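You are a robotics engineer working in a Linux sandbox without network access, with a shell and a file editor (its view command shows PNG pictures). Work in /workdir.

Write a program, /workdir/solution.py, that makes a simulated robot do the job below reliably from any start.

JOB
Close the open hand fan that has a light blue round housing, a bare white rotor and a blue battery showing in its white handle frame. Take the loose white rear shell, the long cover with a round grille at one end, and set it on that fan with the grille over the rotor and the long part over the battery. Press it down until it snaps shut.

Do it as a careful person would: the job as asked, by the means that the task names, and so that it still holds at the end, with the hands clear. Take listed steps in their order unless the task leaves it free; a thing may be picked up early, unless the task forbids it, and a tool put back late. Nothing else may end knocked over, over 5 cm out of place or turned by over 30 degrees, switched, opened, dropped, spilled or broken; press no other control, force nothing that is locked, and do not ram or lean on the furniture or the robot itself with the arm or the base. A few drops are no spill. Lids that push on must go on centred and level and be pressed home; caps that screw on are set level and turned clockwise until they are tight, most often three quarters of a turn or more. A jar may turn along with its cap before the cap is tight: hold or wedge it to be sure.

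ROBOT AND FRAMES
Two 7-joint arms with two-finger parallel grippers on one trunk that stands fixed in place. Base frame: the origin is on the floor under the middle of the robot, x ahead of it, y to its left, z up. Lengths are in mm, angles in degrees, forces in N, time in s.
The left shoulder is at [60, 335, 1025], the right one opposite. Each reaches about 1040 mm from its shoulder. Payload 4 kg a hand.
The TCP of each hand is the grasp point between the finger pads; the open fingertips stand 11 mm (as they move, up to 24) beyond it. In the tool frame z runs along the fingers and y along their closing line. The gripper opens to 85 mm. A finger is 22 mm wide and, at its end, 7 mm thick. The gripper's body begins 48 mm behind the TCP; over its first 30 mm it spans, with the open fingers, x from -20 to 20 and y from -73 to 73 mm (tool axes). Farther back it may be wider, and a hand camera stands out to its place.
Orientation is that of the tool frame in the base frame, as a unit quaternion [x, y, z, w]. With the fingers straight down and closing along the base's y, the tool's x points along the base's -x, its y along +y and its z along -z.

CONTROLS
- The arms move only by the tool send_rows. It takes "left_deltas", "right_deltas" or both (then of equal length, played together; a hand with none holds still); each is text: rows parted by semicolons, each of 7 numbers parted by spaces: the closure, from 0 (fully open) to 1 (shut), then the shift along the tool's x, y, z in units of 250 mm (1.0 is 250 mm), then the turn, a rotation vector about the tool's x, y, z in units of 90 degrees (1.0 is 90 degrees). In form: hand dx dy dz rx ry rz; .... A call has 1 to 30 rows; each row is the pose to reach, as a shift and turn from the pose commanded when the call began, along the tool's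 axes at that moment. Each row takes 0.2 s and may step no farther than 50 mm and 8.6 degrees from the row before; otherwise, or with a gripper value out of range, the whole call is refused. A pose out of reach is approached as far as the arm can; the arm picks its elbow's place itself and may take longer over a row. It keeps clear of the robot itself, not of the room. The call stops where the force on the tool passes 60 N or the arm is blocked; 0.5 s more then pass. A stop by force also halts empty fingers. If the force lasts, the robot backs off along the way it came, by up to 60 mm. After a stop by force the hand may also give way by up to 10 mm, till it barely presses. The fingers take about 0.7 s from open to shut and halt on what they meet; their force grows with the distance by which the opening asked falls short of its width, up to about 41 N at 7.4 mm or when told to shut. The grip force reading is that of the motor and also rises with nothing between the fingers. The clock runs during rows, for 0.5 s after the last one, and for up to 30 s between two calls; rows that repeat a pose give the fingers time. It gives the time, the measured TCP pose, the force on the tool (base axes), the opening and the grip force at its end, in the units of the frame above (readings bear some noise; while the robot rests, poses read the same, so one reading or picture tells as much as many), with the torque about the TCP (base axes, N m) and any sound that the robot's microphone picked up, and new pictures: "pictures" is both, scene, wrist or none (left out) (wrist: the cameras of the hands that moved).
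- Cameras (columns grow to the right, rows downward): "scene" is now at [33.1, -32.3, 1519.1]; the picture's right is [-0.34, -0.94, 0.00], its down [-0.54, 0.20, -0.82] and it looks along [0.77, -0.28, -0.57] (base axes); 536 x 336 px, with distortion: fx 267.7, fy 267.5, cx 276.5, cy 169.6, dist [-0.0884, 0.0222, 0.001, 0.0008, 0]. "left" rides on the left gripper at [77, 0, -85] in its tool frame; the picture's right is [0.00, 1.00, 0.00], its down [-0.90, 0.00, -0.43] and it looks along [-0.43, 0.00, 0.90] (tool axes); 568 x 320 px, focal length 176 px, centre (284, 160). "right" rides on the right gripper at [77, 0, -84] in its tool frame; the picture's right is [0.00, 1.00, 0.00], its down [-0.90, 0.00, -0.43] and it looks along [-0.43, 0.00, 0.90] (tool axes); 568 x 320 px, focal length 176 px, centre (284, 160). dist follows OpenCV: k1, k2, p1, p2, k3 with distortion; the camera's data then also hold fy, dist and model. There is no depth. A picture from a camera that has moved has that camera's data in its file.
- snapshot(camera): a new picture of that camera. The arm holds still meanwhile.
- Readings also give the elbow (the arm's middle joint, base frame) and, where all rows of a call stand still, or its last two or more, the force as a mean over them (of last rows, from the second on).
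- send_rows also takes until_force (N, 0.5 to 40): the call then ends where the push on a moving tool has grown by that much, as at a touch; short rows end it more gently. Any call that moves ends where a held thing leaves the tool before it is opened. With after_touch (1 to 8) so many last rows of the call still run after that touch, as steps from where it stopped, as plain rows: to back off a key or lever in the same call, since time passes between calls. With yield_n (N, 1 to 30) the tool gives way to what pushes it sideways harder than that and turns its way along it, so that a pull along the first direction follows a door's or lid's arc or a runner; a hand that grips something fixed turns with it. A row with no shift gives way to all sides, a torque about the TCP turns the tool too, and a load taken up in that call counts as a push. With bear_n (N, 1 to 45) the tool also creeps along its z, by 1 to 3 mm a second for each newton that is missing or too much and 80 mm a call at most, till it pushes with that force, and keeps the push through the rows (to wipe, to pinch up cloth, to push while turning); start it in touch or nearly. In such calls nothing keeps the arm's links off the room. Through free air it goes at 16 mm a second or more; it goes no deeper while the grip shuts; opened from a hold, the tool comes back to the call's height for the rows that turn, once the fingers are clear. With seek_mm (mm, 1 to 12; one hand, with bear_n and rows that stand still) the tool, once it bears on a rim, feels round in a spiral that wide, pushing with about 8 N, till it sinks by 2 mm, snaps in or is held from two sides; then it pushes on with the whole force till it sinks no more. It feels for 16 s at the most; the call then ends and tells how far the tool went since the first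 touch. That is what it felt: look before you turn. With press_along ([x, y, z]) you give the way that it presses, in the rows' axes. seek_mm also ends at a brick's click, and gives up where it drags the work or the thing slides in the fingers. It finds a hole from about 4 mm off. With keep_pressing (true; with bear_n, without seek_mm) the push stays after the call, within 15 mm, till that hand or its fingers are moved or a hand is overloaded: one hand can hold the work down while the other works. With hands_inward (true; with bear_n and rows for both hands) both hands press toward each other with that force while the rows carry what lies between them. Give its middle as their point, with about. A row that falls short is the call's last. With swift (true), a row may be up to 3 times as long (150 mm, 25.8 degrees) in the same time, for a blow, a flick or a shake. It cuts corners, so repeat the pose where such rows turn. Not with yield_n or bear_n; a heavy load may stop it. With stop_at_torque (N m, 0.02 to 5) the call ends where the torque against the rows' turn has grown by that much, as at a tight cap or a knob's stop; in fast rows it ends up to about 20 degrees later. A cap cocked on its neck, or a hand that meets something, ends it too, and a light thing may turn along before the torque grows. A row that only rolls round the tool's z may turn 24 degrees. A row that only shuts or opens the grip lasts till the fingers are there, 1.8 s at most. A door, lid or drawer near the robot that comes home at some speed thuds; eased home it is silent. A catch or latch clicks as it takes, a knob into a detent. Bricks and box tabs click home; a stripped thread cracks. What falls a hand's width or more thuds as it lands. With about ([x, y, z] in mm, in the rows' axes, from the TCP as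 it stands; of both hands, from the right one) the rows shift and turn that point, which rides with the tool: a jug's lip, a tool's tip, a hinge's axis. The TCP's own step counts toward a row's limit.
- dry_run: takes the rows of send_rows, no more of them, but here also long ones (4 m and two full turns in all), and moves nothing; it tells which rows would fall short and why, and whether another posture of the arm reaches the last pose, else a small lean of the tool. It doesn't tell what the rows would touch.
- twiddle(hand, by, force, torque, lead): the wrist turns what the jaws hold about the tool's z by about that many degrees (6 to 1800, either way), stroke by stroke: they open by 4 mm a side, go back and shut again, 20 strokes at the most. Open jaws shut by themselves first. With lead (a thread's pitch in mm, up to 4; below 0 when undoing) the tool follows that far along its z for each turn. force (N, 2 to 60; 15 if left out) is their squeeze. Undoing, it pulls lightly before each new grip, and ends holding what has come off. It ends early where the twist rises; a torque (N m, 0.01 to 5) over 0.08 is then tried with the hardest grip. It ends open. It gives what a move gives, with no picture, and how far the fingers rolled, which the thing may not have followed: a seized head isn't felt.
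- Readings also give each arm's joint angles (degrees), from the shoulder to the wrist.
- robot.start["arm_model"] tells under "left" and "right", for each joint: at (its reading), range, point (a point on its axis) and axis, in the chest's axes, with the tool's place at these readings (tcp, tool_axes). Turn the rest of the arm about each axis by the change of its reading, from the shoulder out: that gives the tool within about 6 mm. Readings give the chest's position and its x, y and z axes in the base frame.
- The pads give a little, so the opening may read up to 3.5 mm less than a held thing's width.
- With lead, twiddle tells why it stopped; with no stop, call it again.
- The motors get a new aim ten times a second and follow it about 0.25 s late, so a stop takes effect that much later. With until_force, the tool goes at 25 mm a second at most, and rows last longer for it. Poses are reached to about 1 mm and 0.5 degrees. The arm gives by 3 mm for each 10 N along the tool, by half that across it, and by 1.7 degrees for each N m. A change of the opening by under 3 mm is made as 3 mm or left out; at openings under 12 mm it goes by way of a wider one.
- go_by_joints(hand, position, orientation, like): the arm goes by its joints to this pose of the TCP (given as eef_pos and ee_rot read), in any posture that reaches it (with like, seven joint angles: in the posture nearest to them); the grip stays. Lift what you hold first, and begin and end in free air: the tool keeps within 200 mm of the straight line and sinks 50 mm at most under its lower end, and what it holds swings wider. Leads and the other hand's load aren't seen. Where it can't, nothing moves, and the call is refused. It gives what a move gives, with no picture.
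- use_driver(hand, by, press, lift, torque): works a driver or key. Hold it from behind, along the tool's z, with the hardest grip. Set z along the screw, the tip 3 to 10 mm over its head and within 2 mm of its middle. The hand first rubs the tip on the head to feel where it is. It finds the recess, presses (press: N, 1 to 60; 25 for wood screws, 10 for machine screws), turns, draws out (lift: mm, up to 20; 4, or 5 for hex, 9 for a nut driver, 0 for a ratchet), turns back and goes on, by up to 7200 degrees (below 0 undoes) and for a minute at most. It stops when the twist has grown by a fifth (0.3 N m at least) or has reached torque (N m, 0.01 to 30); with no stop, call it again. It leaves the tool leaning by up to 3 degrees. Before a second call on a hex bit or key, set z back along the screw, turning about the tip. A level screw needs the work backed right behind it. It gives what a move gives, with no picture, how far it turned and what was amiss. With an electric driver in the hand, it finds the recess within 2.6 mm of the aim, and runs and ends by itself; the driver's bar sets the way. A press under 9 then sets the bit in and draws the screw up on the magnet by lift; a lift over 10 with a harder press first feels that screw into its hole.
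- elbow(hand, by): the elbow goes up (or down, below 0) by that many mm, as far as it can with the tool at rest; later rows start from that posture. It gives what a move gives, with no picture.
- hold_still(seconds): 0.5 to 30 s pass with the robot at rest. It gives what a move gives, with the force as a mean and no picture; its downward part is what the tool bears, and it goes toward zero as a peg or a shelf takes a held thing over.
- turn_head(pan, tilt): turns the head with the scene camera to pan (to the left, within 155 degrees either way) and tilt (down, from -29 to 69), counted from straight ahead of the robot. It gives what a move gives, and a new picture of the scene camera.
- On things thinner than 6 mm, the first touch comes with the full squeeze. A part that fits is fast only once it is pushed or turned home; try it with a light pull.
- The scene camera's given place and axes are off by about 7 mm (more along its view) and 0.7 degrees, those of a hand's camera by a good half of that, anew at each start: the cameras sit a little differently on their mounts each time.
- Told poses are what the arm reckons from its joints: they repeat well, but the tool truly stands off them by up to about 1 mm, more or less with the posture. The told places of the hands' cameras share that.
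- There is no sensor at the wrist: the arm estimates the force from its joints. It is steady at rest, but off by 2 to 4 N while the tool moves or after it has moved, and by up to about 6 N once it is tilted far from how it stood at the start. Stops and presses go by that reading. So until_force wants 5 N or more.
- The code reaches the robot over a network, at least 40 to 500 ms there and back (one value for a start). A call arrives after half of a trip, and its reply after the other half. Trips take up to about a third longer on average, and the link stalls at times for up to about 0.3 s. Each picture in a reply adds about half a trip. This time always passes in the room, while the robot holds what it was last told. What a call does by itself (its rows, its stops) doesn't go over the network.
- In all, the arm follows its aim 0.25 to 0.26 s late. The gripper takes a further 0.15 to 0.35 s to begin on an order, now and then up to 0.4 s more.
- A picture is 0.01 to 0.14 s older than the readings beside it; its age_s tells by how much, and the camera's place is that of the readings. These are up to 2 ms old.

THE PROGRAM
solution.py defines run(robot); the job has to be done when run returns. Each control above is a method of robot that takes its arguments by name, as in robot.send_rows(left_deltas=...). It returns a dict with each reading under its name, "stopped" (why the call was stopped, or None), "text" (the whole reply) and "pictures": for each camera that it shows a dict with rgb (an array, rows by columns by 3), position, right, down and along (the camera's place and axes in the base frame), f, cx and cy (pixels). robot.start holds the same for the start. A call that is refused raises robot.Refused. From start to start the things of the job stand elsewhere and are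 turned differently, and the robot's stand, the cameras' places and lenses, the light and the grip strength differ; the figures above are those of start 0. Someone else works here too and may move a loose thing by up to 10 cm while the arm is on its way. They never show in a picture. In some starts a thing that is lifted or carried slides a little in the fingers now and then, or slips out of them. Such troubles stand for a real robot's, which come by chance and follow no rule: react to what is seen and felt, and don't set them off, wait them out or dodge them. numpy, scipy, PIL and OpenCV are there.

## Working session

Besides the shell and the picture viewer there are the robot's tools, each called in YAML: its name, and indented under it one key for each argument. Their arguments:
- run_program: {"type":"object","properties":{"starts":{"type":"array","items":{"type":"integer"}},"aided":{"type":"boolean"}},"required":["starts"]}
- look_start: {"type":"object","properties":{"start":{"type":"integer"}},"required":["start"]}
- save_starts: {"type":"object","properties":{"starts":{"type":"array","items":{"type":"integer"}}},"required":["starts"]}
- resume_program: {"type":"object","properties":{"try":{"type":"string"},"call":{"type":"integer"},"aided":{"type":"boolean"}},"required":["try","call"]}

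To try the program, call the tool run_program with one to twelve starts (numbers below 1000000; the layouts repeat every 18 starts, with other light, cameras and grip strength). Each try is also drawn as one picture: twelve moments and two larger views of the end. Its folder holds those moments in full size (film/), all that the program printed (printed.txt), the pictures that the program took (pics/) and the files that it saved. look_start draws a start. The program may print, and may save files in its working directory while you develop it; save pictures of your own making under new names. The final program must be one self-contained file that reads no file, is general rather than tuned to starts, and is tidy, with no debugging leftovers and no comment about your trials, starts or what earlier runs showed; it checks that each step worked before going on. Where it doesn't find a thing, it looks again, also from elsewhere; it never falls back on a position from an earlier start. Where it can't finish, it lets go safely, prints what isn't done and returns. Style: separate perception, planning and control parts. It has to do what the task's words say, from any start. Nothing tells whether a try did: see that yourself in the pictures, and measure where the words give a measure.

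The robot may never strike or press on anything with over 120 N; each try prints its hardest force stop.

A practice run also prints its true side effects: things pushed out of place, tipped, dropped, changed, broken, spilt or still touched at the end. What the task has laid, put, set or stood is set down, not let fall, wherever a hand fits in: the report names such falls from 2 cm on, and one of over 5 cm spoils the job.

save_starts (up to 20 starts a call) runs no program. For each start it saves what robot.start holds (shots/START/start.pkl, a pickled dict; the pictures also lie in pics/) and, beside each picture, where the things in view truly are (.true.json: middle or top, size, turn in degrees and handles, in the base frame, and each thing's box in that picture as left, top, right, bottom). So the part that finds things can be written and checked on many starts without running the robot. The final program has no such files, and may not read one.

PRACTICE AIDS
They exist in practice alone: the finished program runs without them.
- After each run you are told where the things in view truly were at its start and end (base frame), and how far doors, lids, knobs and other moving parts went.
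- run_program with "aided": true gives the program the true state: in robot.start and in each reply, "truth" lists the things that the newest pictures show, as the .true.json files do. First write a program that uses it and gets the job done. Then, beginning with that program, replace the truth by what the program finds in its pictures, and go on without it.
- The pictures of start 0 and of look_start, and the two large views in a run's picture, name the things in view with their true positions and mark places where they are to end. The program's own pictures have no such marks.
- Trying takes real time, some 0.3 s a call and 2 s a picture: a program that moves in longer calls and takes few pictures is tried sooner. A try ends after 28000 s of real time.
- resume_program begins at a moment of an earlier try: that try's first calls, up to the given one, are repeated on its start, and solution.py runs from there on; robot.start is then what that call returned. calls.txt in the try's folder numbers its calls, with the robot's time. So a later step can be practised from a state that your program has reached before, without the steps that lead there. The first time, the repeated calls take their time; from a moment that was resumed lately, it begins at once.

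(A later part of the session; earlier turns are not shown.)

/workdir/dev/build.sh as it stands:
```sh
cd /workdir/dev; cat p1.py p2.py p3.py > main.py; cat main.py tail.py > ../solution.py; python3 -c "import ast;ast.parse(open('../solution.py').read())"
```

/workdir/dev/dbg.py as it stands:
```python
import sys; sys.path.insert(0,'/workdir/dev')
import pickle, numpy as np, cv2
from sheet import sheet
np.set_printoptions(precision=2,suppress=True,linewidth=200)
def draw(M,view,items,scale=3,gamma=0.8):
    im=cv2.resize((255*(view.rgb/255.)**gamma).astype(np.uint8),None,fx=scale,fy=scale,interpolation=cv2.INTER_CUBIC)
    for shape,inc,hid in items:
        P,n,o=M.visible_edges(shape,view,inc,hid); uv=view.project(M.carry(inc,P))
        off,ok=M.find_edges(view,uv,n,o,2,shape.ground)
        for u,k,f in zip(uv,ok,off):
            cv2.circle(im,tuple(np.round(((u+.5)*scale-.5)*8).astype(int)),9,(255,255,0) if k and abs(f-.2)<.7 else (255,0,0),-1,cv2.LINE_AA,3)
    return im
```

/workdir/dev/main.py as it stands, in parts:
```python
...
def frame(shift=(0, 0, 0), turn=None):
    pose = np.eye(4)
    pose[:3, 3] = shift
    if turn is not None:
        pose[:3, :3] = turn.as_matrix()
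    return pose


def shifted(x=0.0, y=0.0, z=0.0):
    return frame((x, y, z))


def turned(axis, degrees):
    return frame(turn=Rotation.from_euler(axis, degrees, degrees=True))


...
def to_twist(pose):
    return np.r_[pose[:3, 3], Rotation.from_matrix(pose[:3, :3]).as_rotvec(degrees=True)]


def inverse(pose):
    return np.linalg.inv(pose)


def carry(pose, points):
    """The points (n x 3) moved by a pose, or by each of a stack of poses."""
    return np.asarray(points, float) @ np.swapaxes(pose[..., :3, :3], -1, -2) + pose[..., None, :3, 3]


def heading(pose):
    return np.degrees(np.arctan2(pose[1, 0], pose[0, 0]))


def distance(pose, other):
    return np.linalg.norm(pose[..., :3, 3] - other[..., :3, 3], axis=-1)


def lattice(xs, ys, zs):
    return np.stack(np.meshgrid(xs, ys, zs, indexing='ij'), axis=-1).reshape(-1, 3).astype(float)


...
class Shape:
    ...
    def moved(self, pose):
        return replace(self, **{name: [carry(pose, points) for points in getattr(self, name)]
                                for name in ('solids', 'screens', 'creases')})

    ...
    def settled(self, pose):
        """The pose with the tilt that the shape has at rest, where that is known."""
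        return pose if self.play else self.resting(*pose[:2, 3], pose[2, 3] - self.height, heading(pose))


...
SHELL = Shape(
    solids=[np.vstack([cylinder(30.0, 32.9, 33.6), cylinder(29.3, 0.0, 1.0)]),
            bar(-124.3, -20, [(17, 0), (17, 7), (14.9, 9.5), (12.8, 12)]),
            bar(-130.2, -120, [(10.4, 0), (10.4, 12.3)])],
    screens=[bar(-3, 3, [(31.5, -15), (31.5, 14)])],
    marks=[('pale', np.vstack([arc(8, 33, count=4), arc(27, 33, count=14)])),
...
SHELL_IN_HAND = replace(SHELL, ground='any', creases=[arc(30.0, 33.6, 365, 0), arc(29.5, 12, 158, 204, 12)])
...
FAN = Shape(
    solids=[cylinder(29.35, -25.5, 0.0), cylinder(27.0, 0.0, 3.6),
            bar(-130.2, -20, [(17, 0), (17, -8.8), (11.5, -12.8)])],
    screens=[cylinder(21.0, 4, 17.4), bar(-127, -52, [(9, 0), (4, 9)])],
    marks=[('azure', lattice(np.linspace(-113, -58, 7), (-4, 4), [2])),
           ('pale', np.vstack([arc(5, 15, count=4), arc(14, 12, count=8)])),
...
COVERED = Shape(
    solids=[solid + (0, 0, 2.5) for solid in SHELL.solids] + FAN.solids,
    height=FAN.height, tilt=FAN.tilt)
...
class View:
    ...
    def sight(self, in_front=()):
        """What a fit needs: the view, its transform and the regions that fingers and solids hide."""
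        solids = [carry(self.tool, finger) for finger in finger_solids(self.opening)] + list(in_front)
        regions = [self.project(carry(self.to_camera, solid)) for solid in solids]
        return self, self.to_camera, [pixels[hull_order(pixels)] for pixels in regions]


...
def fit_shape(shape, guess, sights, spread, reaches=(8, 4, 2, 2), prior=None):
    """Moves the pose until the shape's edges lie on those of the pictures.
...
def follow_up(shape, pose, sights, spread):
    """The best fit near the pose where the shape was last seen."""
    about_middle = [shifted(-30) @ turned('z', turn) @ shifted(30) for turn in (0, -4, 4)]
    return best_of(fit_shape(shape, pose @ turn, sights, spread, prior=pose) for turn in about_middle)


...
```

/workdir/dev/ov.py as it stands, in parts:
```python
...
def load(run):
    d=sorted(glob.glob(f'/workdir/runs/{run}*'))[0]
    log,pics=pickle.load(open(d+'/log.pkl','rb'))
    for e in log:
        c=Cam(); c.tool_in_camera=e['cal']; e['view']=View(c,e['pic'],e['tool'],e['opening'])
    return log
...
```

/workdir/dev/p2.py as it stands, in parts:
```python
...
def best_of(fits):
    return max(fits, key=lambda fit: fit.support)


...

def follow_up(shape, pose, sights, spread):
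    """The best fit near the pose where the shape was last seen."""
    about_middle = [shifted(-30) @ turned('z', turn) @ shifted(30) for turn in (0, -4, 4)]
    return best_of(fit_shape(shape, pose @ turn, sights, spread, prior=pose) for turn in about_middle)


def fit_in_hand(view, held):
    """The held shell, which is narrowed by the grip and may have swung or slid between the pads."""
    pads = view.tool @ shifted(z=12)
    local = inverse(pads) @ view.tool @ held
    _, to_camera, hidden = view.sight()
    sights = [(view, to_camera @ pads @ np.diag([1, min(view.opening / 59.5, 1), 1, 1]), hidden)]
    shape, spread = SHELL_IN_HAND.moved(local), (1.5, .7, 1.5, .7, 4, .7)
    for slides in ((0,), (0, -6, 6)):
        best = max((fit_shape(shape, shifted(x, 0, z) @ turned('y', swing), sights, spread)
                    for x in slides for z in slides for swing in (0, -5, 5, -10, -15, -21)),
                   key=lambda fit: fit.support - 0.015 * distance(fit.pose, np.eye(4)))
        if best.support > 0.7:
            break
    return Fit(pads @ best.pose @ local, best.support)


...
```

run_program:
  starts: [37,41,42,43,45]
  aided: true

```text
start 37: the program ran to its end; ended at 164 s after 102 calls; force stops 0; side effects: none; picture: runs/033_start37/film.png
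truly, at the start (base frame, mm): handle frame middle [786.0, -72.0, 781.0], turned -88.0 degrees; rear shell middle [733.0, 120.0, 779.0], turned -90.0 degrees; box lid middle [775.0, -364.0, 881.0], turned to 100.0 degrees (shut 0.0, open 170.0); packed fan box middle [775.0, -208.0, 799.0], turned -90.0 degrees; battery cell middle [751.0, -73.0, 777.0], turned -88.0 degrees; empty fan box middle [775.0, -318.0, 799.0], turned -90.0 degrees; driver lever middle [831.0, 303.0, 802.0], turned to -0.0 degrees (shut 0.0, open 7.0); electric screwdriver middle [822.0, 300.0, 778.0], turned -71.0 degrees; fan rotor middle [836.0, -70.0, 796.0], turned to 0.0 degrees (shut 0.0, open 360.0); open hand fan middle [838.0, -70.0, 776.0], turned -88.0 degrees
truly, at the end (base frame, mm): handle frame middle [790.0, -73.0, 781.0], turned -88.0 degrees; rear shell middle [790.0, -73.0, 793.0], turned -88.0 degrees; open hand fan middle [842.0, -71.0, 776.0], turned -88.0 degrees; packed fan box middle [775.0, -208.0, 799.0], turned -90.0 degrees; rubber stamp middle [935.0, -188.0, 798.0], turned -90.0 degrees; charger switch middle [969.0, -112.0, 787.0], turned to -0.0 degrees (shut 0.0, open 20.0); cell charger middle [995.0, -90.0, 780.0], turned -90.0 degrees; empty fan box middle [775.0, -318.0, 799.0], turned -90.0 degrees; box lid middle [775.0, -364.0, 881.0], turned to 100.0 degrees (shut 0.0, open 170.0); cell charger cord middle [1066.0, -50.0, 769.0]; second left small parts cabinet drawer middle [1075.0, -235.0, 935.0], slid to 0.0 (shut 0.0, open 125.0); top left small parts cabinet drawer middle [1075.0, -235.0, 1008.0], slid to 0.0 (shut 0.0, open 125.0); third left small parts cabinet drawer middle [1075.0, -235.0, 862.0], slid to 0.0 (shut 0.0, open 125.0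); cell charger plug middle [1112.0, -10.0, 830.0], turned -90.0 degrees; bottom left small parts cabinet drawer middle [1075.0, -235.0, 789.0], slid to 0.0 (shut 0.0, open 125.0); air speed tester middle [1054.0, 142.0, 778.0], turned -90.0 degrees
truly, parts that move: box lid turns from 0 (shut) to 170 (open) degrees: 100 at the start, 100 to 100 on the way, 100 at the end; driver lever turns from 0 (shut) to 7 (open) degrees: -0 at the start, -0 to -0 on the way, -0 at the end; fan rotor turns from 0 (shut) to 360 (open) degrees: 0 at the start, -9.5 to 0 on the way, -9.5 at the end; charger switch turns from 0 (shut) to 20 (open) degrees: -0 at the start, -0 to -0 on the way, -0 at the end; top left small parts cabinet drawer slides from 0 (shut) to 125 (open) mm: 0 at the start, 0 to 0 on the way, 0 at the end; second left small parts cabinet drawer slides from 0 (shut) to 125 (open) mm: 0 at the start, 0 to 0 on the way, 0 at the end; third left small parts cabinet drawer slides from 0 (shut) to 125 (open) mm: 0 at the start, 0 to 0 on the way, 0 at the end; direction slide slides from 0 (shut) to 6 (open) mm: 0 at the start, 0 to 0 on the way, 0 at the end
/workdir/runs/033_start37
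DROP 3
Setback: the shell is not in the hand.
Setback: the shell lay askew at the fan and goes back to the bench.
The shell has snapped shut on the fan.

start 41: the program ran to its end; ended at 158 s after 101 calls; force stops 0; side effects: none; picture: runs/033_start41/film.png
truly, at the start (base frame, mm): handle frame middle [786.0, -72.0, 781.0], turned -88.0 degrees; rear shell middle [733.0, 120.0, 779.0], turned -90.0 degrees; box lid middle [775.0, -365.0, 881.0], turned to 100.0 degrees (shut 0.0, open 170.0); packed fan box middle [775.0, -209.0, 799.0], turned -90.0 degrees; empty fan box middle [775.0, -319.0, 799.0], turned -90.0 degrees; battery cell middle [751.0, -73.0, 777.0], turned -88.0 degrees; driver lever middle [831.0, 303.0, 802.0], turned to -0.0 degrees (shut 0.0, open 7.0); electric screwdriver middle [822.0, 300.0, 778.0], turned -71.0 degrees; fan rotor middle [836.0, -70.0, 796.0], turned to 0.0 degrees (shut 0.0, open 360.0); open hand fan middle [838.0, -70.0, 776.0], turned -88.0 degrees; wiping cloth middle [741.0, -513.0, 763.0], its own corners [[663.0, -439.0, 767.0], [669.0, -586.0, 763.0], [816.0, -584.0, 764.0], [810.0, -436.0, 763.0]], 100% lying open
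truly, at the end (base frame, mm): handle frame middle [789.0, -71.0, 781.0], turned -87.0 degrees; rear shell middle [789.0, -71.0, 793.0], turned -87.0 degrees; fan rotor middle [839.0, -68.0, 796.0], turned to -8.6 degrees (shut 0.0, open 360.0); battery cell middle [754.0, -73.0, 777.0], turned -87.0 degrees; open hand fan middle [842.0, -68.0, 776.0], turned -87.0 degrees; packed fan box middle [775.0, -209.0, 799.0], turned -90.0 degrees; charger switch middle [969.0, -112.0, 787.0], turned to -0.0 degrees (shut 0.0, open 20.0); rubber stamp middle [935.0, -189.0, 798.0], turned -90.0 degrees; cell charger middle [995.0, -90.0, 780.0], turned -90.0 degrees; empty fan box middle [775.0, -319.0, 799.0], turned -90.0 degrees; box lid middle [775.0, -365.0, 881.0], turned to 100.0 degrees (shut 0.0, open 170.0); cell charger cord middle [1066.0, -50.0, 769.0]; second left small parts cabinet drawer middle [1075.0, -235.0, 935.0], slid to 0.0 (shut 0.0, open 125.0); top left small parts cabinet drawer middle [1075.0, -235.0, 1008.0], slid to 0.0 (shut 0.0, open 125.0); third left small parts cabinet drawer middle [1075.0, -235.0, 862.0], slid to 0.0 (shut 0.0, open 125.0); cell charger plug middle [1112.0, -10.0, 830.0], turned -90.0 degrees
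truly, parts that move: box lid turns from 0 (shut) to 170 (open) degrees: 100 at the start, 100 to 100 on the way, 100 at the end; driver lever turns from 0 (shut) to 7 (open) degrees: -0 at the start, -0 to -0 on the way, -0 at the end; fan rotor turns from 0 (shut) to 360 (open) degrees: 0 at the start, -10.1 to 0 on the way, -8.6 at the end; top left small parts cabinet drawer slides from 0 (shut) to 125 (open) mm: 0 at the start, 0 to 0 on the way, 0 at the end; second left small parts cabinet drawer slides from 0 (shut) to 125 (open) mm: 0 at the start, 0 to 0 on the way, 0 at the end; third left small parts cabinet drawer slides from 0 (shut) to 125 (open) mm: 0 at the start, 0 to 0 on the way, 0 at the end; charger switch turns from 0 (shut) to 20 (open) degrees: -0 at the start, -0 to -0 on the way, -0 at the end; fan button slides from 0 (shut) to 1 (open) mm: -0 at the start, -0 to -0 on the way, -0 at the end
/workdir/runs/033_start41
DROP 4
Setback: the shell is not in the hand.
Setback: the shell lay askew at the fan and goes back to the bench.
The shell has snapped shut on the fan.

start 42: the program ran to its end; ended at 167 s after 100 calls; force stops 0; side effects: none; picture: runs/033_start42/film.png
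truly, at the start (base frame, mm): handle frame middle [786.0, -72.0, 781.0], turned -88.0 degrees; rear shell middle [733.0, 120.0, 779.0], turned -90.0 degrees; driver lever middle [831.0, 303.0, 802.0], turned to -0.0 degrees (shut 0.0, open 7.0); electric screwdriver middle [822.0, 300.0, 778.0], turned -71.0 degrees; battery cell middle [751.0, -73.0, 777.0], turned -88.0 degrees; packed fan box middle [815.0, -255.0, 799.0], turned -90.0 degrees; fan rotor middle [836.0, -70.0, 796.0], turned to 0.0 degrees (shut 0.0, open 360.0); box lid middle [815.0, -411.0, 881.0], turned to 100.0 degrees (shut 0.0, open 170.0); open hand fan middle [838.0, -70.0, 776.0], turned -88.0 degrees; empty fan box middle [815.0, -365.0, 799.0], turned -90.0 degrees
truly, at the end (base frame, mm): handle frame middle [796.0, -73.0, 781.0], turned -90.0 degrees; rear shell middle [796.0, -73.0, 793.0], turned -90.0 degrees; fan rotor middle [846.0, -73.0, 796.0], turned to 48.5 degrees (shut 0.0, open 360.0); battery cell middle [762.0, -73.0, 777.0], turned -90.0 degrees; open hand fan middle [849.0, -73.0, 776.0], turned -90.0 degrees; packed fan box middle [815.0, -255.0, 799.0], turned -90.0 degrees; charger switch middle [969.0, -112.0, 787.0], turned to -0.0 degrees (shut 0.0, open 20.0); cell charger middle [995.0, -90.0, 780.0], turned -90.0 degrees; rubber stamp middle [975.0, -235.0, 798.0], turned -90.0 degrees; second left small parts cabinet drawer middle [1075.0, -235.0, 935.0], slid to 0.0 (shut 0.0, open 125.0); cell charger cord middle [1066.0, -50.0, 769.0]; empty fan box middle [815.0, -365.0, 799.0], turned -90.0 degrees; top left small parts cabinet drawer middle [1075.0, -235.0, 1008.0], slid to 0.0 (shut 0.0, open 125.0); third left small parts cabinet drawer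 middle [1075.0, -235.0, 862.0], slid to 0.0 (shut 0.0, open 125.0); cell charger plug middle [1112.0, -10.0, 830.0], turned -90.0 degrees; box lid middle [815.0, -411.0, 881.0], turned to 100.0 degrees (shut 0.0, open 170.0)
truly, parts that move: driver lever turns from 0 (shut) to 7 (open) degrees: -0 at the start, -0 to -0 on the way, -0 at the end; fan rotor turns from 0 (shut) to 360 (open) degrees: 0 at the start, 0 to 48.5 on the way, 48.5 at the end; box lid turns from 0 (shut) to 170 (open) degrees: 100 at the start, 100 to 100 on the way, 100 at the end; charger switch turns from 0 (shut) to 20 (open) degrees: -0 at the start, -0 to -0 on the way, -0 at the end; top left small parts cabinet drawer slides from 0 (shut) to 125 (open) mm: 0 at the start, 0 to 0 on the way, 0 at the end; second left small parts cabinet drawer slides from 0 (shut) to 125 (open) mm: 0 at the start, 0 to 0 on the way, 0 at the end; third left small parts cabinet drawer slides from 0 (shut) to 125 (open) mm: 0 at the start, 0 to 0 on the way, 0 at the end; bottom left small parts cabinet drawer slides from 0 (shut) to 125 (open) mm: 0 at the start, 0 to 0 on the way, 0 at the end
/workdir/runs/033_start42
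DROP 3
Setback: the shell is not in the hand.
Setback: the shell lay askew at the fan and goes back to the bench.
The shell has snapped shut on the fan.

start 43: the program ran to its end; ended at 233 s after 165 calls; force stops 0; side effects: none; picture: runs/033_start43/film.png
truly, at the start (base frame, mm): handle frame middle [786.0, -22.0, 781.0], turned -88.0 degrees; box lid middle [775.0, -313.0, 881.0], turned to 100.0 degrees (shut 0.0, open 170.0); packed fan box middle [775.0, -157.0, 799.0], turned -90.0 degrees; empty fan box middle [775.0, -267.0, 799.0], turned -90.0 degrees; rear shell middle [733.0, 170.0, 779.0], turned -90.0 degrees; battery cell middle [751.0, -23.0, 777.0], turned -88.0 degrees; driver lever middle [831.0, 353.0, 802.0], turned to -0.0 degrees (shut 0.0, open 7.0); fan rotor middle [836.0, -20.0, 796.0], turned to 0.0 degrees (shut 0.0, open 360.0); electric screwdriver middle [822.0, 350.0, 778.0], turned -71.0 degrees; open hand fan middle [838.0, -20.0, 776.0], turned -88.0 degrees; wiping cloth middle [741.0, -462.0, 763.0], its own corners [[663.0, -389.0, 767.0], [669.0, -536.0, 763.0], [816.0, -534.0, 764.0], [810.0, -386.0, 763.0]], 100% lying open
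truly, at the end (base frame, mm): handle frame middle [786.0, -22.0, 781.0], turned -88.0 degrees; rear shell middle [787.0, -27.0, 799.0], turned -89.0 degrees; fan rotor middle [836.0, -20.0, 796.0], turned to -0.2 degrees (shut 0.0, open 360.0); motor plug middle [793.0, -15.0, 784.0], turned -88.0 degrees; open hand fan middle [838.0, -20.0, 776.0], turned -88.0 degrees; battery cell middle [751.0, -23.0, 777.0], turned -88.0 degrees; packed fan box middle [775.0, -157.0, 799.0], turned -90.0 degrees; rubber stamp middle [935.0, -137.0, 798.0], turned -90.0 degrees; cell charger middle [995.0, -40.0, 780.0], turned -90.0 degrees; second left small parts cabinet drawer middle [1075.0, -184.0, 935.0], slid to 0.0 (shut 0.0, open 125.0); top left small parts cabinet drawer middle [1075.0, -184.0, 1008.0], slid to 0.0 (shut 0.0, open 125.0); empty fan box middle [775.0, -267.0, 799.0], turned -90.0 degrees; box lid middle [775.0, -313.0, 881.0], turned to 100.0 degrees (shut 0.0, open 170.0); cell charger cord middle [1066.0, 0.0, 769.0]; third left small parts cabinet drawer middle [1075.0, -184.0, 862.0], slid to 0.0 (shut 0.0, open 125.0); cell charger plug middle [1112.0, 40.0, 830.0], turned -90.0 degrees
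truly, parts that move: box lid turns from 0 (shut) to 170 (open) degrees: 100 at the start, 100 to 100 on the way, 100 at the end; driver lever turns from 0 (shut) to 7 (open) degrees: -0 at the start, -0 to -0 on the way, -0 at the end; fan rotor turns from 0 (shut) to 360 (open) degrees: 0 at the start, -0.2 to 0 on the way, -0.2 at the end; charger switch turns from 0 (shut) to 20 (open) degrees: -0 at the start, -0 to -0 on the way, -0 at the end; top left small parts cabinet drawer slides from 0 (shut) to 125 (open) mm: 0 at the start, 0 to 0 on the way, 0 at the end; second left small parts cabinet drawer slides from 0 (shut) to 125 (open) mm: 0 at the start, 0 to 0 on the way, 0 at the end; third left small parts cabinet drawer slides from 0 (shut) to 125 (open) mm: 0 at the start, 0 to 0 on the way, 0 at the end; direction slide slides from 0 (shut) to 6 (open) mm: 0 at the start, 0 to 0 on the way, 0 at the end
/workdir/runs/033_start43
DROP 4
Setback: the shell is not in the hand.
Setback: the shell is not where it was expected.
Setback: the shell is not where it was expected.
Setback: the shell is not where it was expected.
Setback: the shell is not where it was expected.
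Setback: the shell is not where it was expected.
Setback: the right hand did not get where it had to go.
Setback: the shell is not where it was expected.
Setback: the shell is not where it was expected.
Setback: the shell is not where it was expected.
Not done: the shell is not snapped onto the fan.

start 45: the program ran to its end; ended at 229 s after 145 calls; force stops 0; side effects: none; picture: runs/033_start45/film.png
truly, at the start (base frame, mm): handle frame middle [786.0, -22.0, 781.0], turned -88.0 degrees; rear shell middle [733.0, 170.0, 779.0], turned -90.0 degrees; packed fan box middle [741.0, -205.0, 799.0], turned -90.0 degrees; driver lever middle [831.0, 353.0, 802.0], turned to -0.0 degrees (shut 0.0, open 7.0); electric screwdriver middle [822.0, 350.0, 778.0], turned -71.0 degrees; box lid middle [741.0, -361.0, 881.0], turned to 100.0 degrees (shut 0.0, open 170.0); battery cell middle [751.0, -23.0, 777.0], turned -88.0 degrees
truly, at the end (base frame, mm): handle frame middle [789.0, -21.0, 781.0], turned -90.0 degrees; rear shell middle [789.0, -22.0, 793.0], turned -90.0 degrees; open hand fan middle [841.0, -21.0, 776.0], turned -90.0 degrees; packed fan box middle [741.0, -205.0, 799.0], turned -90.0 degrees; rubber stamp middle [901.0, -185.0, 798.0], turned -90.0 degrees; cell charger middle [995.0, -40.0, 780.0], turned -90.0 degrees; box lid middle [741.0, -361.0, 881.0], turned to 100.0 degrees (shut 0.0, open 170.0); cell charger cord middle [1066.0, 0.0, 769.0]; empty fan box middle [741.0, -315.0, 799.0], turned -90.0 degrees; second left small parts cabinet drawer middle [1075.0, -185.0, 935.0], slid to 0.0 (shut 0.0, open 125.0); top left small parts cabinet drawer middle [1075.0, -185.0, 1008.0], slid to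 0.0 (shut 0.0, open 125.0); third left small parts cabinet drawer middle [1075.0, -185.0, 862.0], slid to 0.0 (shut 0.0, open 125.0); cell charger plug middle [1112.0, 40.0, 830.0], turned -90.0 degrees; bottom left small parts cabinet drawer middle [1075.0, -185.0, 789.0], slid to 0.0 (shut 0.0, open 125.0); air speed tester middle [1054.0, 192.0, 778.0], turned -90.0 degrees; wiping cloth middle [741.0, -463.0, 763.0], its own corners [[663.0, -389.0, 767.0], [669.0, -536.0, 763.0], [816.0, -534.0, 764.0], [810.0, -386.0, 763.0]], 100% lying open
truly, parts that move: driver lever turns from 0 (shut) to 7 (open) degrees: -0 at the start, -0 to -0 on the way, -0 at the end; box lid turns from 0 (shut) to 170 (open) degrees: 100 at the start, 100 to 100 on the way, 100 at the end; fan rotor turns from 0 (shut) to 360 (open) degrees: 0 at the start, -0.8 to 0 on the way, -0.7 at the end; charger switch turns from 0 (shut) to 20 (open) degrees: -0 at the start, -0 to -0 on the way, -0 at the end; top left small parts cabinet drawer slides from 0 (shut) to 125 (open) mm: 0 at the start, 0 to 0 on the way, 0 at the end; second left small parts cabinet drawer slides from 0 (shut) to 125 (open) mm: 0 at the start, 0 to 0 on the way, 0 at the end; top second small parts cabinet drawer slides from 0 (shut) to 125 (open) mm: 0 at the start, 0 to 0 on the way, 0 at the end; third left small parts cabinet drawer slides from 0 (shut) to 125 (open) mm: 0 at the start, 0 to 0 on the way, 0 at the end
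/workdir/runs/033_start45
DROP 5
Setback: the shell is not in the hand.
Setback: the shell is not where it was expected.
Setback: the shell is not where it was expected.
Setback: the shell lay askew at the fan and goes back to the bench.
The shell has snapped shut on the fan.
```

```bash
cd /workdir; grep -E "FIT|SCENE|DROP|Setback" runs/033_start43/trace.txt | cut -c1-210 | sed -n 1,60p; echo; grep -E "FIT|SCENE|DROP|Setback" runs/033_start45/trace.txt | cut -c1-210| sed -n 1,26p; cat dev/ov.py
```

```text
SCENE [836.  -20.8 793.8   1.5  -7.   -0.2] [782.1 168.2 777.2  -0.3  -5.9   0.4] Grip(side='left', sign=-1, lean=30) 3.85 rank 0 0.0 False
FIT measure fan [839.1 -21.7 787.3   1.8  -7.6   0.1] 0.99 [ 2.2 -0.9 -6.9  0.3 -0.6  0.2]
FIT pick.measure shell [783.4 169.6 774.6  -0.6  -6.   -0. ] 1.0 
FIT pick shell [783.8 169.5 774.6  -0.3  -6.7  -0.1] 0.94 
FIT pick shell [783.7 169.5 828.4  -0.1  -6.5   0.2] 0.99 [ 0.  -0.3 -0.9  0.1  0.1  0.3]
DROP 4
Setback: the shell is not in the hand.
SCENE [839.1 -21.7 787.3   1.8  -7.6   0.1] [833.5 -26.3 795.9  -1.4  -6.8   0.3] Grip(side='left', sign=-1, lean=30) 4.05 rank 0 0.0 True
FIT pick.measure shell [837.3 -28.6 790.5  -1.   -6.1   0.1] 0.52 
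FIT pick shell [837.2 -27.9 790.1  -0.6  -6.    0.1] 0.36 
Setback: the shell is not where it was expected.
SCENE [839.1 -21.7 787.3   1.8  -7.6   0.1] [832.9 -26.1 797.2  -1.3  -6.9   0.4] Grip(side='left', sign=-1, lean=30) 4.04 rank 0 0.0 True
FIT pick.measure shell [835.4 -28.  790.7  -1.   -6.1   0.1] 0.49 
Setback: the shell is not where it was expected.
SCENE [839.1 -21.7 787.3   1.8  -7.6   0.1] [831.8 -26.2 798.6  -1.3  -6.8   0.3] Grip(side='left', sign=-1, lean=30) 4.04 rank 0 0.0 True
FIT pick.measure shell [834.9 -27.3 791.1  -1.   -6.1   0.1] 0.5 
FIT pick shell [835.5 -27.2 790.8  -0.6  -6.1   0.1] 0.36 
Setback: the shell is not where it was expected.
SCENE [839.1 -21.7 787.3   1.8  -7.6   0.1] [833.5 -26.2 797.   -1.3  -6.7   0.3] Grip(side='left', sign=-1, lean=30) 4.05 rank 0 0.0 True
FIT pick.measure shell [837.8 -28.2 790.4  -1.1  -6.1   0.1] 0.53 
FIT pick shell [838.6 -28.  790.4  -0.8  -6.    0.1] 0.36 
Setback: the shell is not where it was expected.
SCENE [839.1 -21.7 787.3   1.8  -7.6   0.1] [832.8 -25.8 797.   -1.3  -6.8   0.4] Grip(side='left', sign=-1, lean=30) 4.04 rank 0 0.0 True
FIT pick.measure shell [833.2 -25.3 793.4  -0.9  -6.    0.1] 0.46 
Setback: the shell is not where it was expected.
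SCENE [839.1 -21.7 787.3   1.8  -7.6   0.1] [837.2 -25.  796.4  -0.8  -5.6  15.6] Grip(side='right', sign=1, lean=30) 4.74 rank 0 6 True
FIT pick.measure shell [837.1 -24.9 796.7  -0.6  -5.6  16.3] 0.8 
Setback: the right hand did not get where it had to go.
SCENE [839.1 -21.7 787.3   1.8  -7.6   0.1] [832.7 -25.7 796.5  -1.3  -6.6   0.5] Grip(side='left', sign=-1, lean=30) 4.05 rank 0 0.0 True
FIT pick.measure shell [836.5 -28.4 790.5  -1.1  -6.1   0.1] 0.49 
Setback: the shell is not where it was expected.
SCENE [839.1 -21.7 787.3   1.8  -7.6   0.1] [834.5 -25.7 795.7  -1.3  -6.6   0.5] Grip(side='left', sign=-1, lean=30) 4.24 rank 0 0.0 True
FIT pick.measure shell [837.4 -27.8 791.6  -1.   -6.    0.1] 0.48 
Setback: the shell is not where it was expected.
SCENE [839.1 -21.7 787.3   1.8  -7.6   0.1] [833.  -26.6 796.9  -1.4  -6.5   0.5] Grip(side='left', sign=-1, lean=30) 4.06 rank 0 0.0 True
FIT pick.measure shell [838.  -28.5 790.   -1.1  -6.2   0.2] 0.51 
FIT pick shell [838.3 -27.8 790.5  -0.7  -6.1   0.1] 0.36 
Setback: the shell is not where it was expected.

SCENE [836.7 -20.4 791.7   1.9  -6.7   0. ] [783.2 169.  775.5  -0.   -6.1   0.5] Grip(side='left', sign=-1, lean=30) 3.68 rank 0 0.0 False
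FIT measure fan [836.6 -20.9 790.2   2.1  -7.7   0.3] 0.99 [-0.3 -0.5 -1.5  0.3 -1.   0.3]
FIT pick.measure shell [783.3 169.6 774.5  -0.3  -5.6  -0.1] 1.0 
FIT pick shell [784.1 169.6 774.3  -0.1  -6.3  -0. ] 0.93 
FIT pick shell [784.8 170.1 831.3   0.5  -6.4   0.1] 0.99 [ 0.6  0.2 -1.   0.4 -0.5  0.5]
FIT set_on_fan.enter_slots.hover._carry2 shell [830.2 -22.1 831.8   2.1  -7.9   0.3] 0.85 [ 0.   0.1  0.   0.1 -0.   0.1]
FIT set_on_fan.enter_slots.hover fan [836.  -21.3 790.2   2.1  -7.7   0.3] 0.98 [-0.6 -0.4  0.   0.   0.   0. ]
DROP 5
Setback: the shell is not in the hand.
SCENE [836.  -21.3 790.2   2.1  -7.7   0.3] [834.  -22.  794.2   0.5  -7.2  -0.4] Grip(side='left', sign=-1, lean=30) 3.65 rank 0 0.0 True
FIT pick.measure shell [830.8 -18.3 795.3   0.4  -6.   -0.2] 0.86 
FIT pick shell [830.3 -17.3 794.6  -1.4  -6.4   0.1] 0.45 
Setback: the shell is not where it was expected.
SCENE [836.  -21.3 790.2   2.1  -7.7   0.3] [835.3 -21.  793.2   0.7  -7.5  -0.2] Grip(side='left', sign=-1, lean=30) 3.65 rank 0 0.0 True
FIT pick.measure shell [831.2 -18.5 794.9   0.   -5.8  -0.2] 0.88 
FIT pick shell [829.7 -17.3 794.   -1.7  -6.3   0.1] 0.44 
Setback: the shell is not where it was expected.
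SCENE [836.  -21.3 790.2   2.1  -7.7   0.3] [834.4 -21.2 793.4   0.6  -7.1  -0.3] Grip(side='left', sign=-1, lean=30) 3.66 rank 0 0.0 True
FIT pick.measure shell [835.7 -21.9 792.2   0.1  -7.2   0.3] 0.69 
FIT pick shell [835.5 -21.4 792.6   0.8  -8.7   0.1] 0.81 
FIT pick shell [834.7 -21.6 833.    1.2  -9.    0.7] 0.84 [-0.4  0.2  0.   0.7 -0.3  0.8]
Setback: the shell lay askew at the fan and goes back to the bench.
SCENE [835.8 -21.  792.    1.   -7.    0.2] [781.6 168.4 773.8  -0.3  -6.1   0.1] Grip(side='left', sign=-1, lean=30) 3.67 rank 0 0.0 False
FIT measure fan [837.5 -22.  788.8   1.1  -7.6   0.1] 0.99 [ 1.2 -1.  -3.3 -0.  -0.6  0.1]
FIT pick.measure shell [782.2 168.8 774.4  -0.7  -5.6  -0.1] 0.99 
FIT pick shell [782.8 169.  774.4  -0.3  -6.5  -0. ] 0.93 
from dbg import *
import main as M
from main import *
import glob
class Cam: pass
def load(run):
    d=sorted(glob.glob(f'/workdir/runs/{run}*'))[0]
    log,pics=pickle.load(open(d+'/log.pkl','rb'))
    for e in log:
        c=Cam(); c.tool_in_camera=e['cal']; e['view']=View(c,e['pic'],e['tool'],e['opening'])
    return log
def picture(e,scale=2):
    v=e['view']; items=[]
    for name,pose,sup in e.get('fits',[]):
        shape={'fan':FAN,'shell':SHELL,'covered fan':COVERED}[name]
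        if name=='shell' and 'measure' not in e['tag']: shape=SHELL_IN_HAND
        front=[carry(v.tool@e['held'],s) for s in SHELL.solids] if name=='fan' and 'hover' in e['tag'] else []
        items.append((shape,v.to_camera@pose,v.sight(front)[2]))
    return draw(M,v,items,scale)
if __name__=='__main__':
    log=load(sys.argv[1]); idx=[int(a) for a in sys.argv[2:]]
    if not idx:
        for i,e in enumerate(log): print(i,e['tag'],e['side'],[(n,round(s,2)) for n,p,s in e.get('fits',[])])
    else: sheet([picture(log[i]) for i in idx],'a.png',2 if len(idx)>1 else 1,1.0,[f"{i} {log[i]['tag']}" for i in idx])
```

```bash
cd /workdir; grep -n -B8 -A3 "did not get" runs/033_start43/trace.txt | cut -c1-230; cd dev; python3 ov.py 033_start43 | sed -n 8,45p
```

```text
96-   151.0 survey.look_from r [ 670.2 -140.5 1019.6] F [ 0.9 -0.2  0.8] o 85.3 0.1   frame[786, -22, 781]2/7 shell[787, -27, 799]1/17
97-   159.9 _choose2.choose_grip l [ 499.5  399.7 1049.1] F [-1.1 -2.5  0.6] o 85.3 0.0   frame[786, -22, 781]2/7 shell[787, -27, 799]1/17
98-SCENE [839.1 -21.7 787.3   1.8  -7.6   0.1] [837.2 -25.  796.4  -0.8  -5.6  15.6] Grip(side='right', sign=1, lean=30) 4.74 rank 0 6 True
99-   161.9 pick r [ 670.3 -140.2 1079.8] F [-0.6 -0.3  0.7] o 85.3 0.0   frame[786, -22, 781]2/7 shell[787, -27, 799]1/17
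100-   164.1 pick.measure r [797.1 -59.8 922.8] F [ 0.5 -0.3  0.2] o 85.3 0.1   frame[786, -22, 781]2/7 shell[787, -27, 799]1/17
101-   165.8 pick.measure r [826.7 -35.1 862.7] F [ 1.4 -1.4  1. ] o 85.3 0.0   frame[786, -22, 781]2/7 shell[787, -27, 799]1/17
102-FIT pick.measure shell [837.1 -24.9 796.7  -0.6  -5.6  16.3] 0.8 
103-   168.5 pick r [827.2 -35.5 834.4] F [ 0.9 -1.   1.8] o 85.3 0.0 stopped in row 6 (right hand): the force on the tool changed  frame[786, -22, 781]2/7 shell[787, -27, 799]1/17
104:Setback: the right hand did not get where it had to go.
105-   169.7 withdraw r [826.  -35.7 834.6] F [ 1.2 -0.4  3.2] o 85.3 0.1   frame[786, -22, 781]2/7 shell[787, -27, 799]1/17
106-   171.9 withdraw r [826.8 -36.7 957.5] F [ 0.6 -1.  -1.2] o 85.3 0.1   frame[786, -22, 781]2/7 shell[787, -27, 799]1/17
107-   173.1 withdraw r [826.8 -36.9 957.4] F [ 0.5 -0.9 -1.2] o 85.3 0.2   frame[786, -22, 781]2/7 shell[787, -27, 799]1/17
7 pick left [('shell', np.float64(0.99))]
8 survey.look_from left []
9 survey.look_from right []
10 pick.measure left []
11 pick.measure left [('shell', np.float64(0.52))]
12 pick left [('shell', np.float64(0.36))]
13 survey.look_from left []
14 survey.look_from right []
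15 pick.measure left []
16 pick.measure left [('shell', np.float64(0.49))]
17 survey.look_from left []
18 survey.look_from right []
19 pick.measure left []
20 pick.measure left [('shell', np.float64(0.5))]
21 pick left [('shell', np.float64(0.36))]
22 survey.look_from left []
23 survey.look_from right []
24 pick.measure left []
25 pick.measure left [('shell', np.float64(0.53))]
26 pick left [('shell', np.float64(0.36))]
27 survey.look_from left []
28 survey.look_from right []
29 pick.measure left []
30 pick.measure left [('shell', np.float64(0.46))]
31 survey.look_from left []
32 survey.look_from right []
33 pick.measure right []
34 pick.measure right [('shell', np.float64(0.8))]
35 survey.look_from left []
36 survey.look_from right []
37 pick.measure left []
38 pick.measure left [('shell', np.float64(0.49))]
39 survey.look_from left []
40 survey.look_from right []
41 pick.measure left []
42 pick.measure left [('shell', np.float64(0.48))]
43 survey.look_from left []
44 survey.look_from right []
```

```bash
cd /workdir/dev; cat > t15.py <<'EOF'
import sys
from ov import *
from multiprocessing import Pool
runs=sorted(d.split('/')[-1] for p in ('027','028','032') for d in glob.glob(f'/workdir/runs/{p}*'))
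def job(run):
    log=load(run); rng=np.random.default_rng(abs(hash(run))%1000); out=[]
    def idx(tag): return [i for i,e in enumerate(log) if e['tag']==tag]
    mf=idx('measure')[:2]; ms=idx('pick.measure')[:2]; pk=idx('pick')[0]; hv=[i for i,e in enumerate(log) if 'hover' in e['tag']][:2]
    for k in range(14):
        r=rng.uniform(3,45); a=rng.uniform(0,2*np.pi) if k%2 else rng.choice([0,np.pi])+rng.normal()*.15; d=shifted(r*np.cos(a),r*np.sin(a))
        for name,shape,ii in (('fan',FAN,mf),('shell',SHELL,ms)):
            true=log[ii[1]]['fits'][0][1]
            f=follow_up(shape,shape.settled(d@true),[log[i]['view'].sight() for i in ii],(8,8,8,.3,.3,5))
            out.append((name,r,f.support,distance(f.pose,true)))
        true=log[pk]['fits'][0][1]
        f=fit_shape(SHELL_IN_HAND,d@true,[log[pk]['view'].sight()],(1,1,.4,.2,.2,.5),(4,2,2)); out.append(('pick',r,f.support,distance(f.pose,true)))
        true=log[hv[1]]['fits'][1][1]; fan=d@true; sights=[]; sup=1
        for i in hv:
            e=log[i]; sights.append(e['view'].sight(SHELL.moved(e['fits'][0][1]).solids))
            f=follow_up(FAN,fan,sights,(3,3,.2,.1,.1,3)); fan=f.pose; sup=min(sup,f.support)
        out.append(('hover',r,sup,distance(fan,true)))
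    return out
if __name__=='__main__':
    res=sum(Pool(6).map(job,runs),[])
    for n in ('fan','shell','pick','hover'):
        a=np.array([x[1:] for x in res if x[0]==n]); good=a[:,2]<1.5
        print(n,len(a),'good',good.sum(),'good support min/5%',np.round(np.percentile(a[good,1],[0,5]),2) if good.any() else '','bad support top',np.round(np.sort(a[~good,1])[::-1][:12],2),'bad>0.5',(a[~good,1]>.5).sum())
        b=a[~good&(a[:,1]>.5)]; print(np.round(b[np.argsort(-b[:,1])][:10],2).tolist())
EOF
nproc; time OMP_NUM_THREADS=1 python3 t15.py
```

```text
2
fan 252 good 126 good support min/5% [0.18 0.69] bad support top [0.77 0.77 0.7  0.69 0.69 0.68 0.68 0.67 0.66 0.66 0.66 0.64] bad>0.5 31
[[21.51, 0.77, 6.84], [27.11, 0.77, 1.88], [23.17, 0.7, 1.52], [25.47, 0.69, 17.71], [42.62, 0.69, 19.47], [35.84, 0.68, 28.35], [26.85, 0.68, 17.3], [30.42, 0.67, 19.93], [42.58, 0.66, 29.05], [18.34, 0.66, 7.63]]
shell 252 good 186 good support min/5% [0.34 0.76] bad support top [0.88 0.82 0.73 0.72 0.72 0.71 0.69 0.69 0.68 0.68 0.67 0.65] bad>0.5 25
[[29.79, 0.88, 1.53], [28.4, 0.82, 2.32], [40.64, 0.73, 3.91], [37.2, 0.72, 3.29], [33.92, 0.72, 2.89], [25.34, 0.71, 3.01], [39.96, 0.69, 5.79], [31.04, 0.69, 7.19], [27.08, 0.68, 4.65], [39.3, 0.68, 11.21]]
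pick 252 good 24 good support min/5% [0.64 0.75] bad support top [0.86 0.81 0.8  0.8  0.8  0.8  0.78 0.78 0.78 0.78 0.78 0.78] bad>0.5 48
[[6.39, 0.86, 1.93], [4.38, 0.81, 3.18], [8.37, 0.8, 5.09], [10.29, 0.8, 5.3], [9.16, 0.8, 5.01], [8.71, 0.8, 4.88], [7.23, 0.78, 3.59], [9.65, 0.78, 4.63], [9.53, 0.78, 5.04], [10.11, 0.78, 5.8]]
hover 252 good 47 good support min/5% [0.17 0.27] bad support top [0.99 0.99 0.99 0.98 0.98 0.98 0.97 0.97 0.97 0.97 0.96 0.96] bad>0.5 103
[[17.42, 0.99, 2.85], [14.81, 0.99, 2.42], [10.51, 0.99, 1.83], [12.09, 0.98, 1.74], [17.55, 0.98, 3.06], [18.35, 0.98, 3.13], [9.16, 0.97, 1.58], [13.8, 0.97, 2.39], [12.06, 0.97, 2.06], [10.29, 0.97, 1.9]]
real	0m44.032s
user	1m26.053s
sys	0m0.852s
```

```bash
cd /workdir/dev; python3 - <<'EOF'
s=open('p2.py').read()
old=s[s.index('def follow_up('):s.index('def fit_in_hand')]
new='''def follow_up(shape, pose, sights, spread):
    """The best fit near the pose where the shape was last seen, or further along its length."""
    about_middle = [shifted(-30) @ turned('z', turn) @ shifted(30) for turn in (0, -4, 4)]
    fits = [fit_shape(shape, pose @ turn, sights, spread, prior=pose) for turn in about_middle]
    if best_of(fits).support < 0.9:
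        along = carry(turned('z', heading(pose)), lattice((-45, -30, -15, 15, 30, 45), [0], [0]))
        fits += [fit_shape(shape, frame(slide) @ pose, sights, spread) for slide in along]
    return max(fits, key=lambda fit: fit.support - 0.001 * distance(fit.pose, pose))


'''
open('p2.py','w').write(s.replace(old,new))
s=open('t15.py').read()
s=s.replace("r=rng.uniform(3,45)","r=rng.uniform(3,100) if k else 0").replace("good=a[:,2]<1.5","good=a[:,2]<3.5; print('nominal err',np.round(a[a[:,0]==0,2].max(),2))").replace("abs(hash(run))%1000","sum(map(ord,run))").replace('Pool(6)','Pool(2)')
open('t15.py','w').write(s)
EOF
sh build.sh; time OMP_NUM_THREADS=1 python3 t15.py
```

```text
nominal err 0.44
fan 252 good 112 good support min/5% [0.18 0.68] bad support top [0.81 0.74 0.71 0.61 0.58 0.58 0.5  0.5  0.49 0.46 0.46 0.42] bad>0.5 7
[[61.92, 0.81, 7.62], [29.03, 0.74, 19.94], [60.57, 0.71, 7.39], [74.57, 0.61, 27.38], [83.09, 0.58, 33.76], [12.32, 0.58, 13.92], [74.57, 0.5, 30.34]]
nominal err 0.08
shell 252 good 159 good support min/5% [0.31 0.76] bad support top [0.63 0.61 0.58 0.52 0.47 0.45 0.4  0.4  0.4  0.37 0.35 0.32] bad>0.5 4
[[76.5, 0.63, 19.31], [77.24, 0.61, 19.64], [77.24, 0.58, 19.99], [98.09, 0.52, 43.62]]
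nominal err 0.56
pick 252 good 35 good support min/5% [0.41 0.76] bad support top [0.8  0.78 0.77 0.77 0.76 0.63 0.62 0.6  0.59 0.59 0.58 0.56] bad>0.5 12
[[8.29, 0.8, 3.58], [12.63, 0.78, 6.89], [10.98, 0.77, 6.22], [9.84, 0.77, 5.51], [10.98, 0.76, 5.7], [15.25, 0.63, 12.57], [13.01, 0.62, 12.52], [14.24, 0.6, 13.0], [13.01, 0.59, 13.02], [16.71, 0.59, 14.56]]
nominal err 3.17
hover 252 good 114 good support min/5% [0.12 0.3 ] bad support top [0.99 0.99 0.99 0.98 0.96 0.95 0.95 0.93 0.92 0.9  0.73 0.54] bad>0.5 13
[[21.5, 0.99, 3.79], [66.47, 0.99, 3.73], [23.56, 0.99, 4.1], [51.65, 0.98, 3.79], [22.49, 0.96, 3.69], [19.71, 0.95, 6.42], [21.06, 0.95, 3.55], [64.48, 0.93, 3.55], [14.24, 0.92, 5.6], [15.25, 0.9, 5.69]]
real	1m35.586s
user	3m6.434s
sys	0m0.351s
```

```bash
cd /workdir/dev; cat > t16.py <<'EOF'
import sys
from ov import *
runs=sorted(d.split('/')[-1] for p in ('027','028','032') for d in glob.glob(f'/workdir/runs/{p}*'))
for run in runs:
    log=load(run); out=[]
    hv=[i for i,e in enumerate(log) if 'hover' in e['tag']][:2]; sights=[]
    fan=log[hv[0]]['fan']; f0=fan
    for i in hv:
        e=log[i]; sights.append(e['view'].sight(SHELL.moved(e['fits'][0][1]).solids))
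        f=follow_up(FAN,fan,sights,(3,3,.2,.1,.1,3)); fan=f.pose
        out.append(f"hover {to_twist(inverse(f0)@fan)[[0,1,5]].round(1)} {f.support:.2f} d{distance(fan,e['fits'][1][1]):.1f}")
    sq=[i for i,e in enumerate(log) if e['tag']=='square_up'][:2]; e=log[sq[1]]
    f=follow_up(COVERED,e['fan'],[log[i]['view'].sight() for i in sq],(3,3,1,.5,2,3))
    t={x['name']:x for x in log[hv[0]]['truth']}
    print(run,out,f"cov {f.support:.2f} d{distance(f.pose,e['fits'][0][1]):.1f}", 'x',round(f0[0,3],1), t['handle frame']['centre'][0]+50.5 if 'handle frame' in t else '')
EOF
OMP_NUM_THREADS=1 python3 t16.py
```

```text
027_start10 ['hover [ 0.  -0.2 -0. ] 0.97 d0.0', 'hover [ 0.3 -0.2 -0.1] 0.97 d0.0'] cov 0.83 d0.6 x 836.9 836.5
027_start11 ['hover [-0.2 -0.1 -0.1] 0.95 d0.0', 'hover [-0.2  0.  -0.1] 0.95 d0.0'] cov 0.79 d0.6 x 837.1 836.5
027_start12 ['hover [-0.1 -0.  -0. ] 0.99 d0.0', 'hover [-2.  -0.1 -0.1] 0.70 d3.1'] cov 0.80 d0.0 x 787.6 786.5
027_start13 ['hover [-0.2 -0.3 -0.1] 0.98 d0.0', 'hover [-0.  -0.3 -0.3] 0.94 d0.0'] cov 0.87 d4.6 x 837.8 836.5
027_start14 ['hover [ 0.4 -0.6 -0.3] 0.98 d0.0', 'hover [ 0.5 -0.6 -0.3] 0.96 d0.0'] cov 0.82 d0.5 x 838.6 836.5
027_start7 ['hover [0.5 0.6 0.2] 0.96 d0.0', 'hover [0.5 0.5 0.2] 0.96 d0.0'] cov 0.85 d2.5 x 837.5 836.5
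028_start15 ['hover [ 0.1 -0.2 -0.1] 0.95 d0.0', 'hover [ 0.1 -0.3 -0.1] 0.95 d0.0'] cov 0.90 d0.0 x 837.6 836.5
028_start16 ['hover [-0.3  0.2  0.2] 0.97 d0.0', 'hover [-0.2  0.2  0.2] 0.97 d0.0'] cov 0.83 d3.4 x 835.2 836.5
028_start17 ['hover [ 0.1 -0.4 -0.3] 0.94 d0.0', 'hover [ 0.3 -0.4 -0.3] 0.92 d0.0'] cov 0.93 d0.0 x 838.3 836.5
028_start31 ['hover [ 0.3 -0.2 -0.1] 0.84 d0.0', 'hover [ 0.  -0.1 -0.2] 0.83 d0.0'] cov 0.83 d2.6 x 835.9 836.5
028_start32 ['hover [ 1.4 -0.6 -0.5] 0.91 d0.0', 'hover [-0.8 -1.2 -0.2] 0.95 d2.8'] cov 0.74 d1.9 x 839.5 836.5
028_start33 ['hover [0.1 0.  0. ] 0.97 d0.0', 'hover [ 0.   0.1 -0.1] 0.96 d0.0'] cov 0.88 d3.3 x 836.4 836.5
028_start34 ['hover [-0.4  0.1  0.1] 0.99 d0.0', 'hover [-0.3  0.2  0. ] 0.97 d0.0'] cov 0.81 d4.0 x 836.0 836.5
028_start35 ['hover [-0.2 -0.8  0. ] 0.96 d0.0', 'hover [-0.3 -0.6 -0.2] 0.90 d0.0'] cov 0.82 d0.0 x 836.9 836.5
032_start0 ['hover [-0.6  0.1  0. ] 0.98 d0.0', 'hover [-0.2 -0.2  0.1] 0.98 d0.0'] cov 0.81 d0.0 x 835.7 836.5
032_start12 ['hover [-0.2 -0.3  0. ] 0.96 d0.0', 'hover [-1.9 -0.5  0. ] 0.97 d2.8'] cov 0.85 d2.5 x 787.0 786.5
032_start15 ['hover [ 0.  -0.2 -0.3] 0.96 d0.0', 'hover [ 0.2 -0.6 -0.3] 0.94 d0.0'] cov 0.82 d0.3 x 838.0 836.5
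032_start7 ['hover [0.2 0.3 0.2] 0.99 d0.0', 'hover [0.1 0.3 0.1] 0.99 d0.0'] cov 0.90 d0.0 x 837.2 836.5
```

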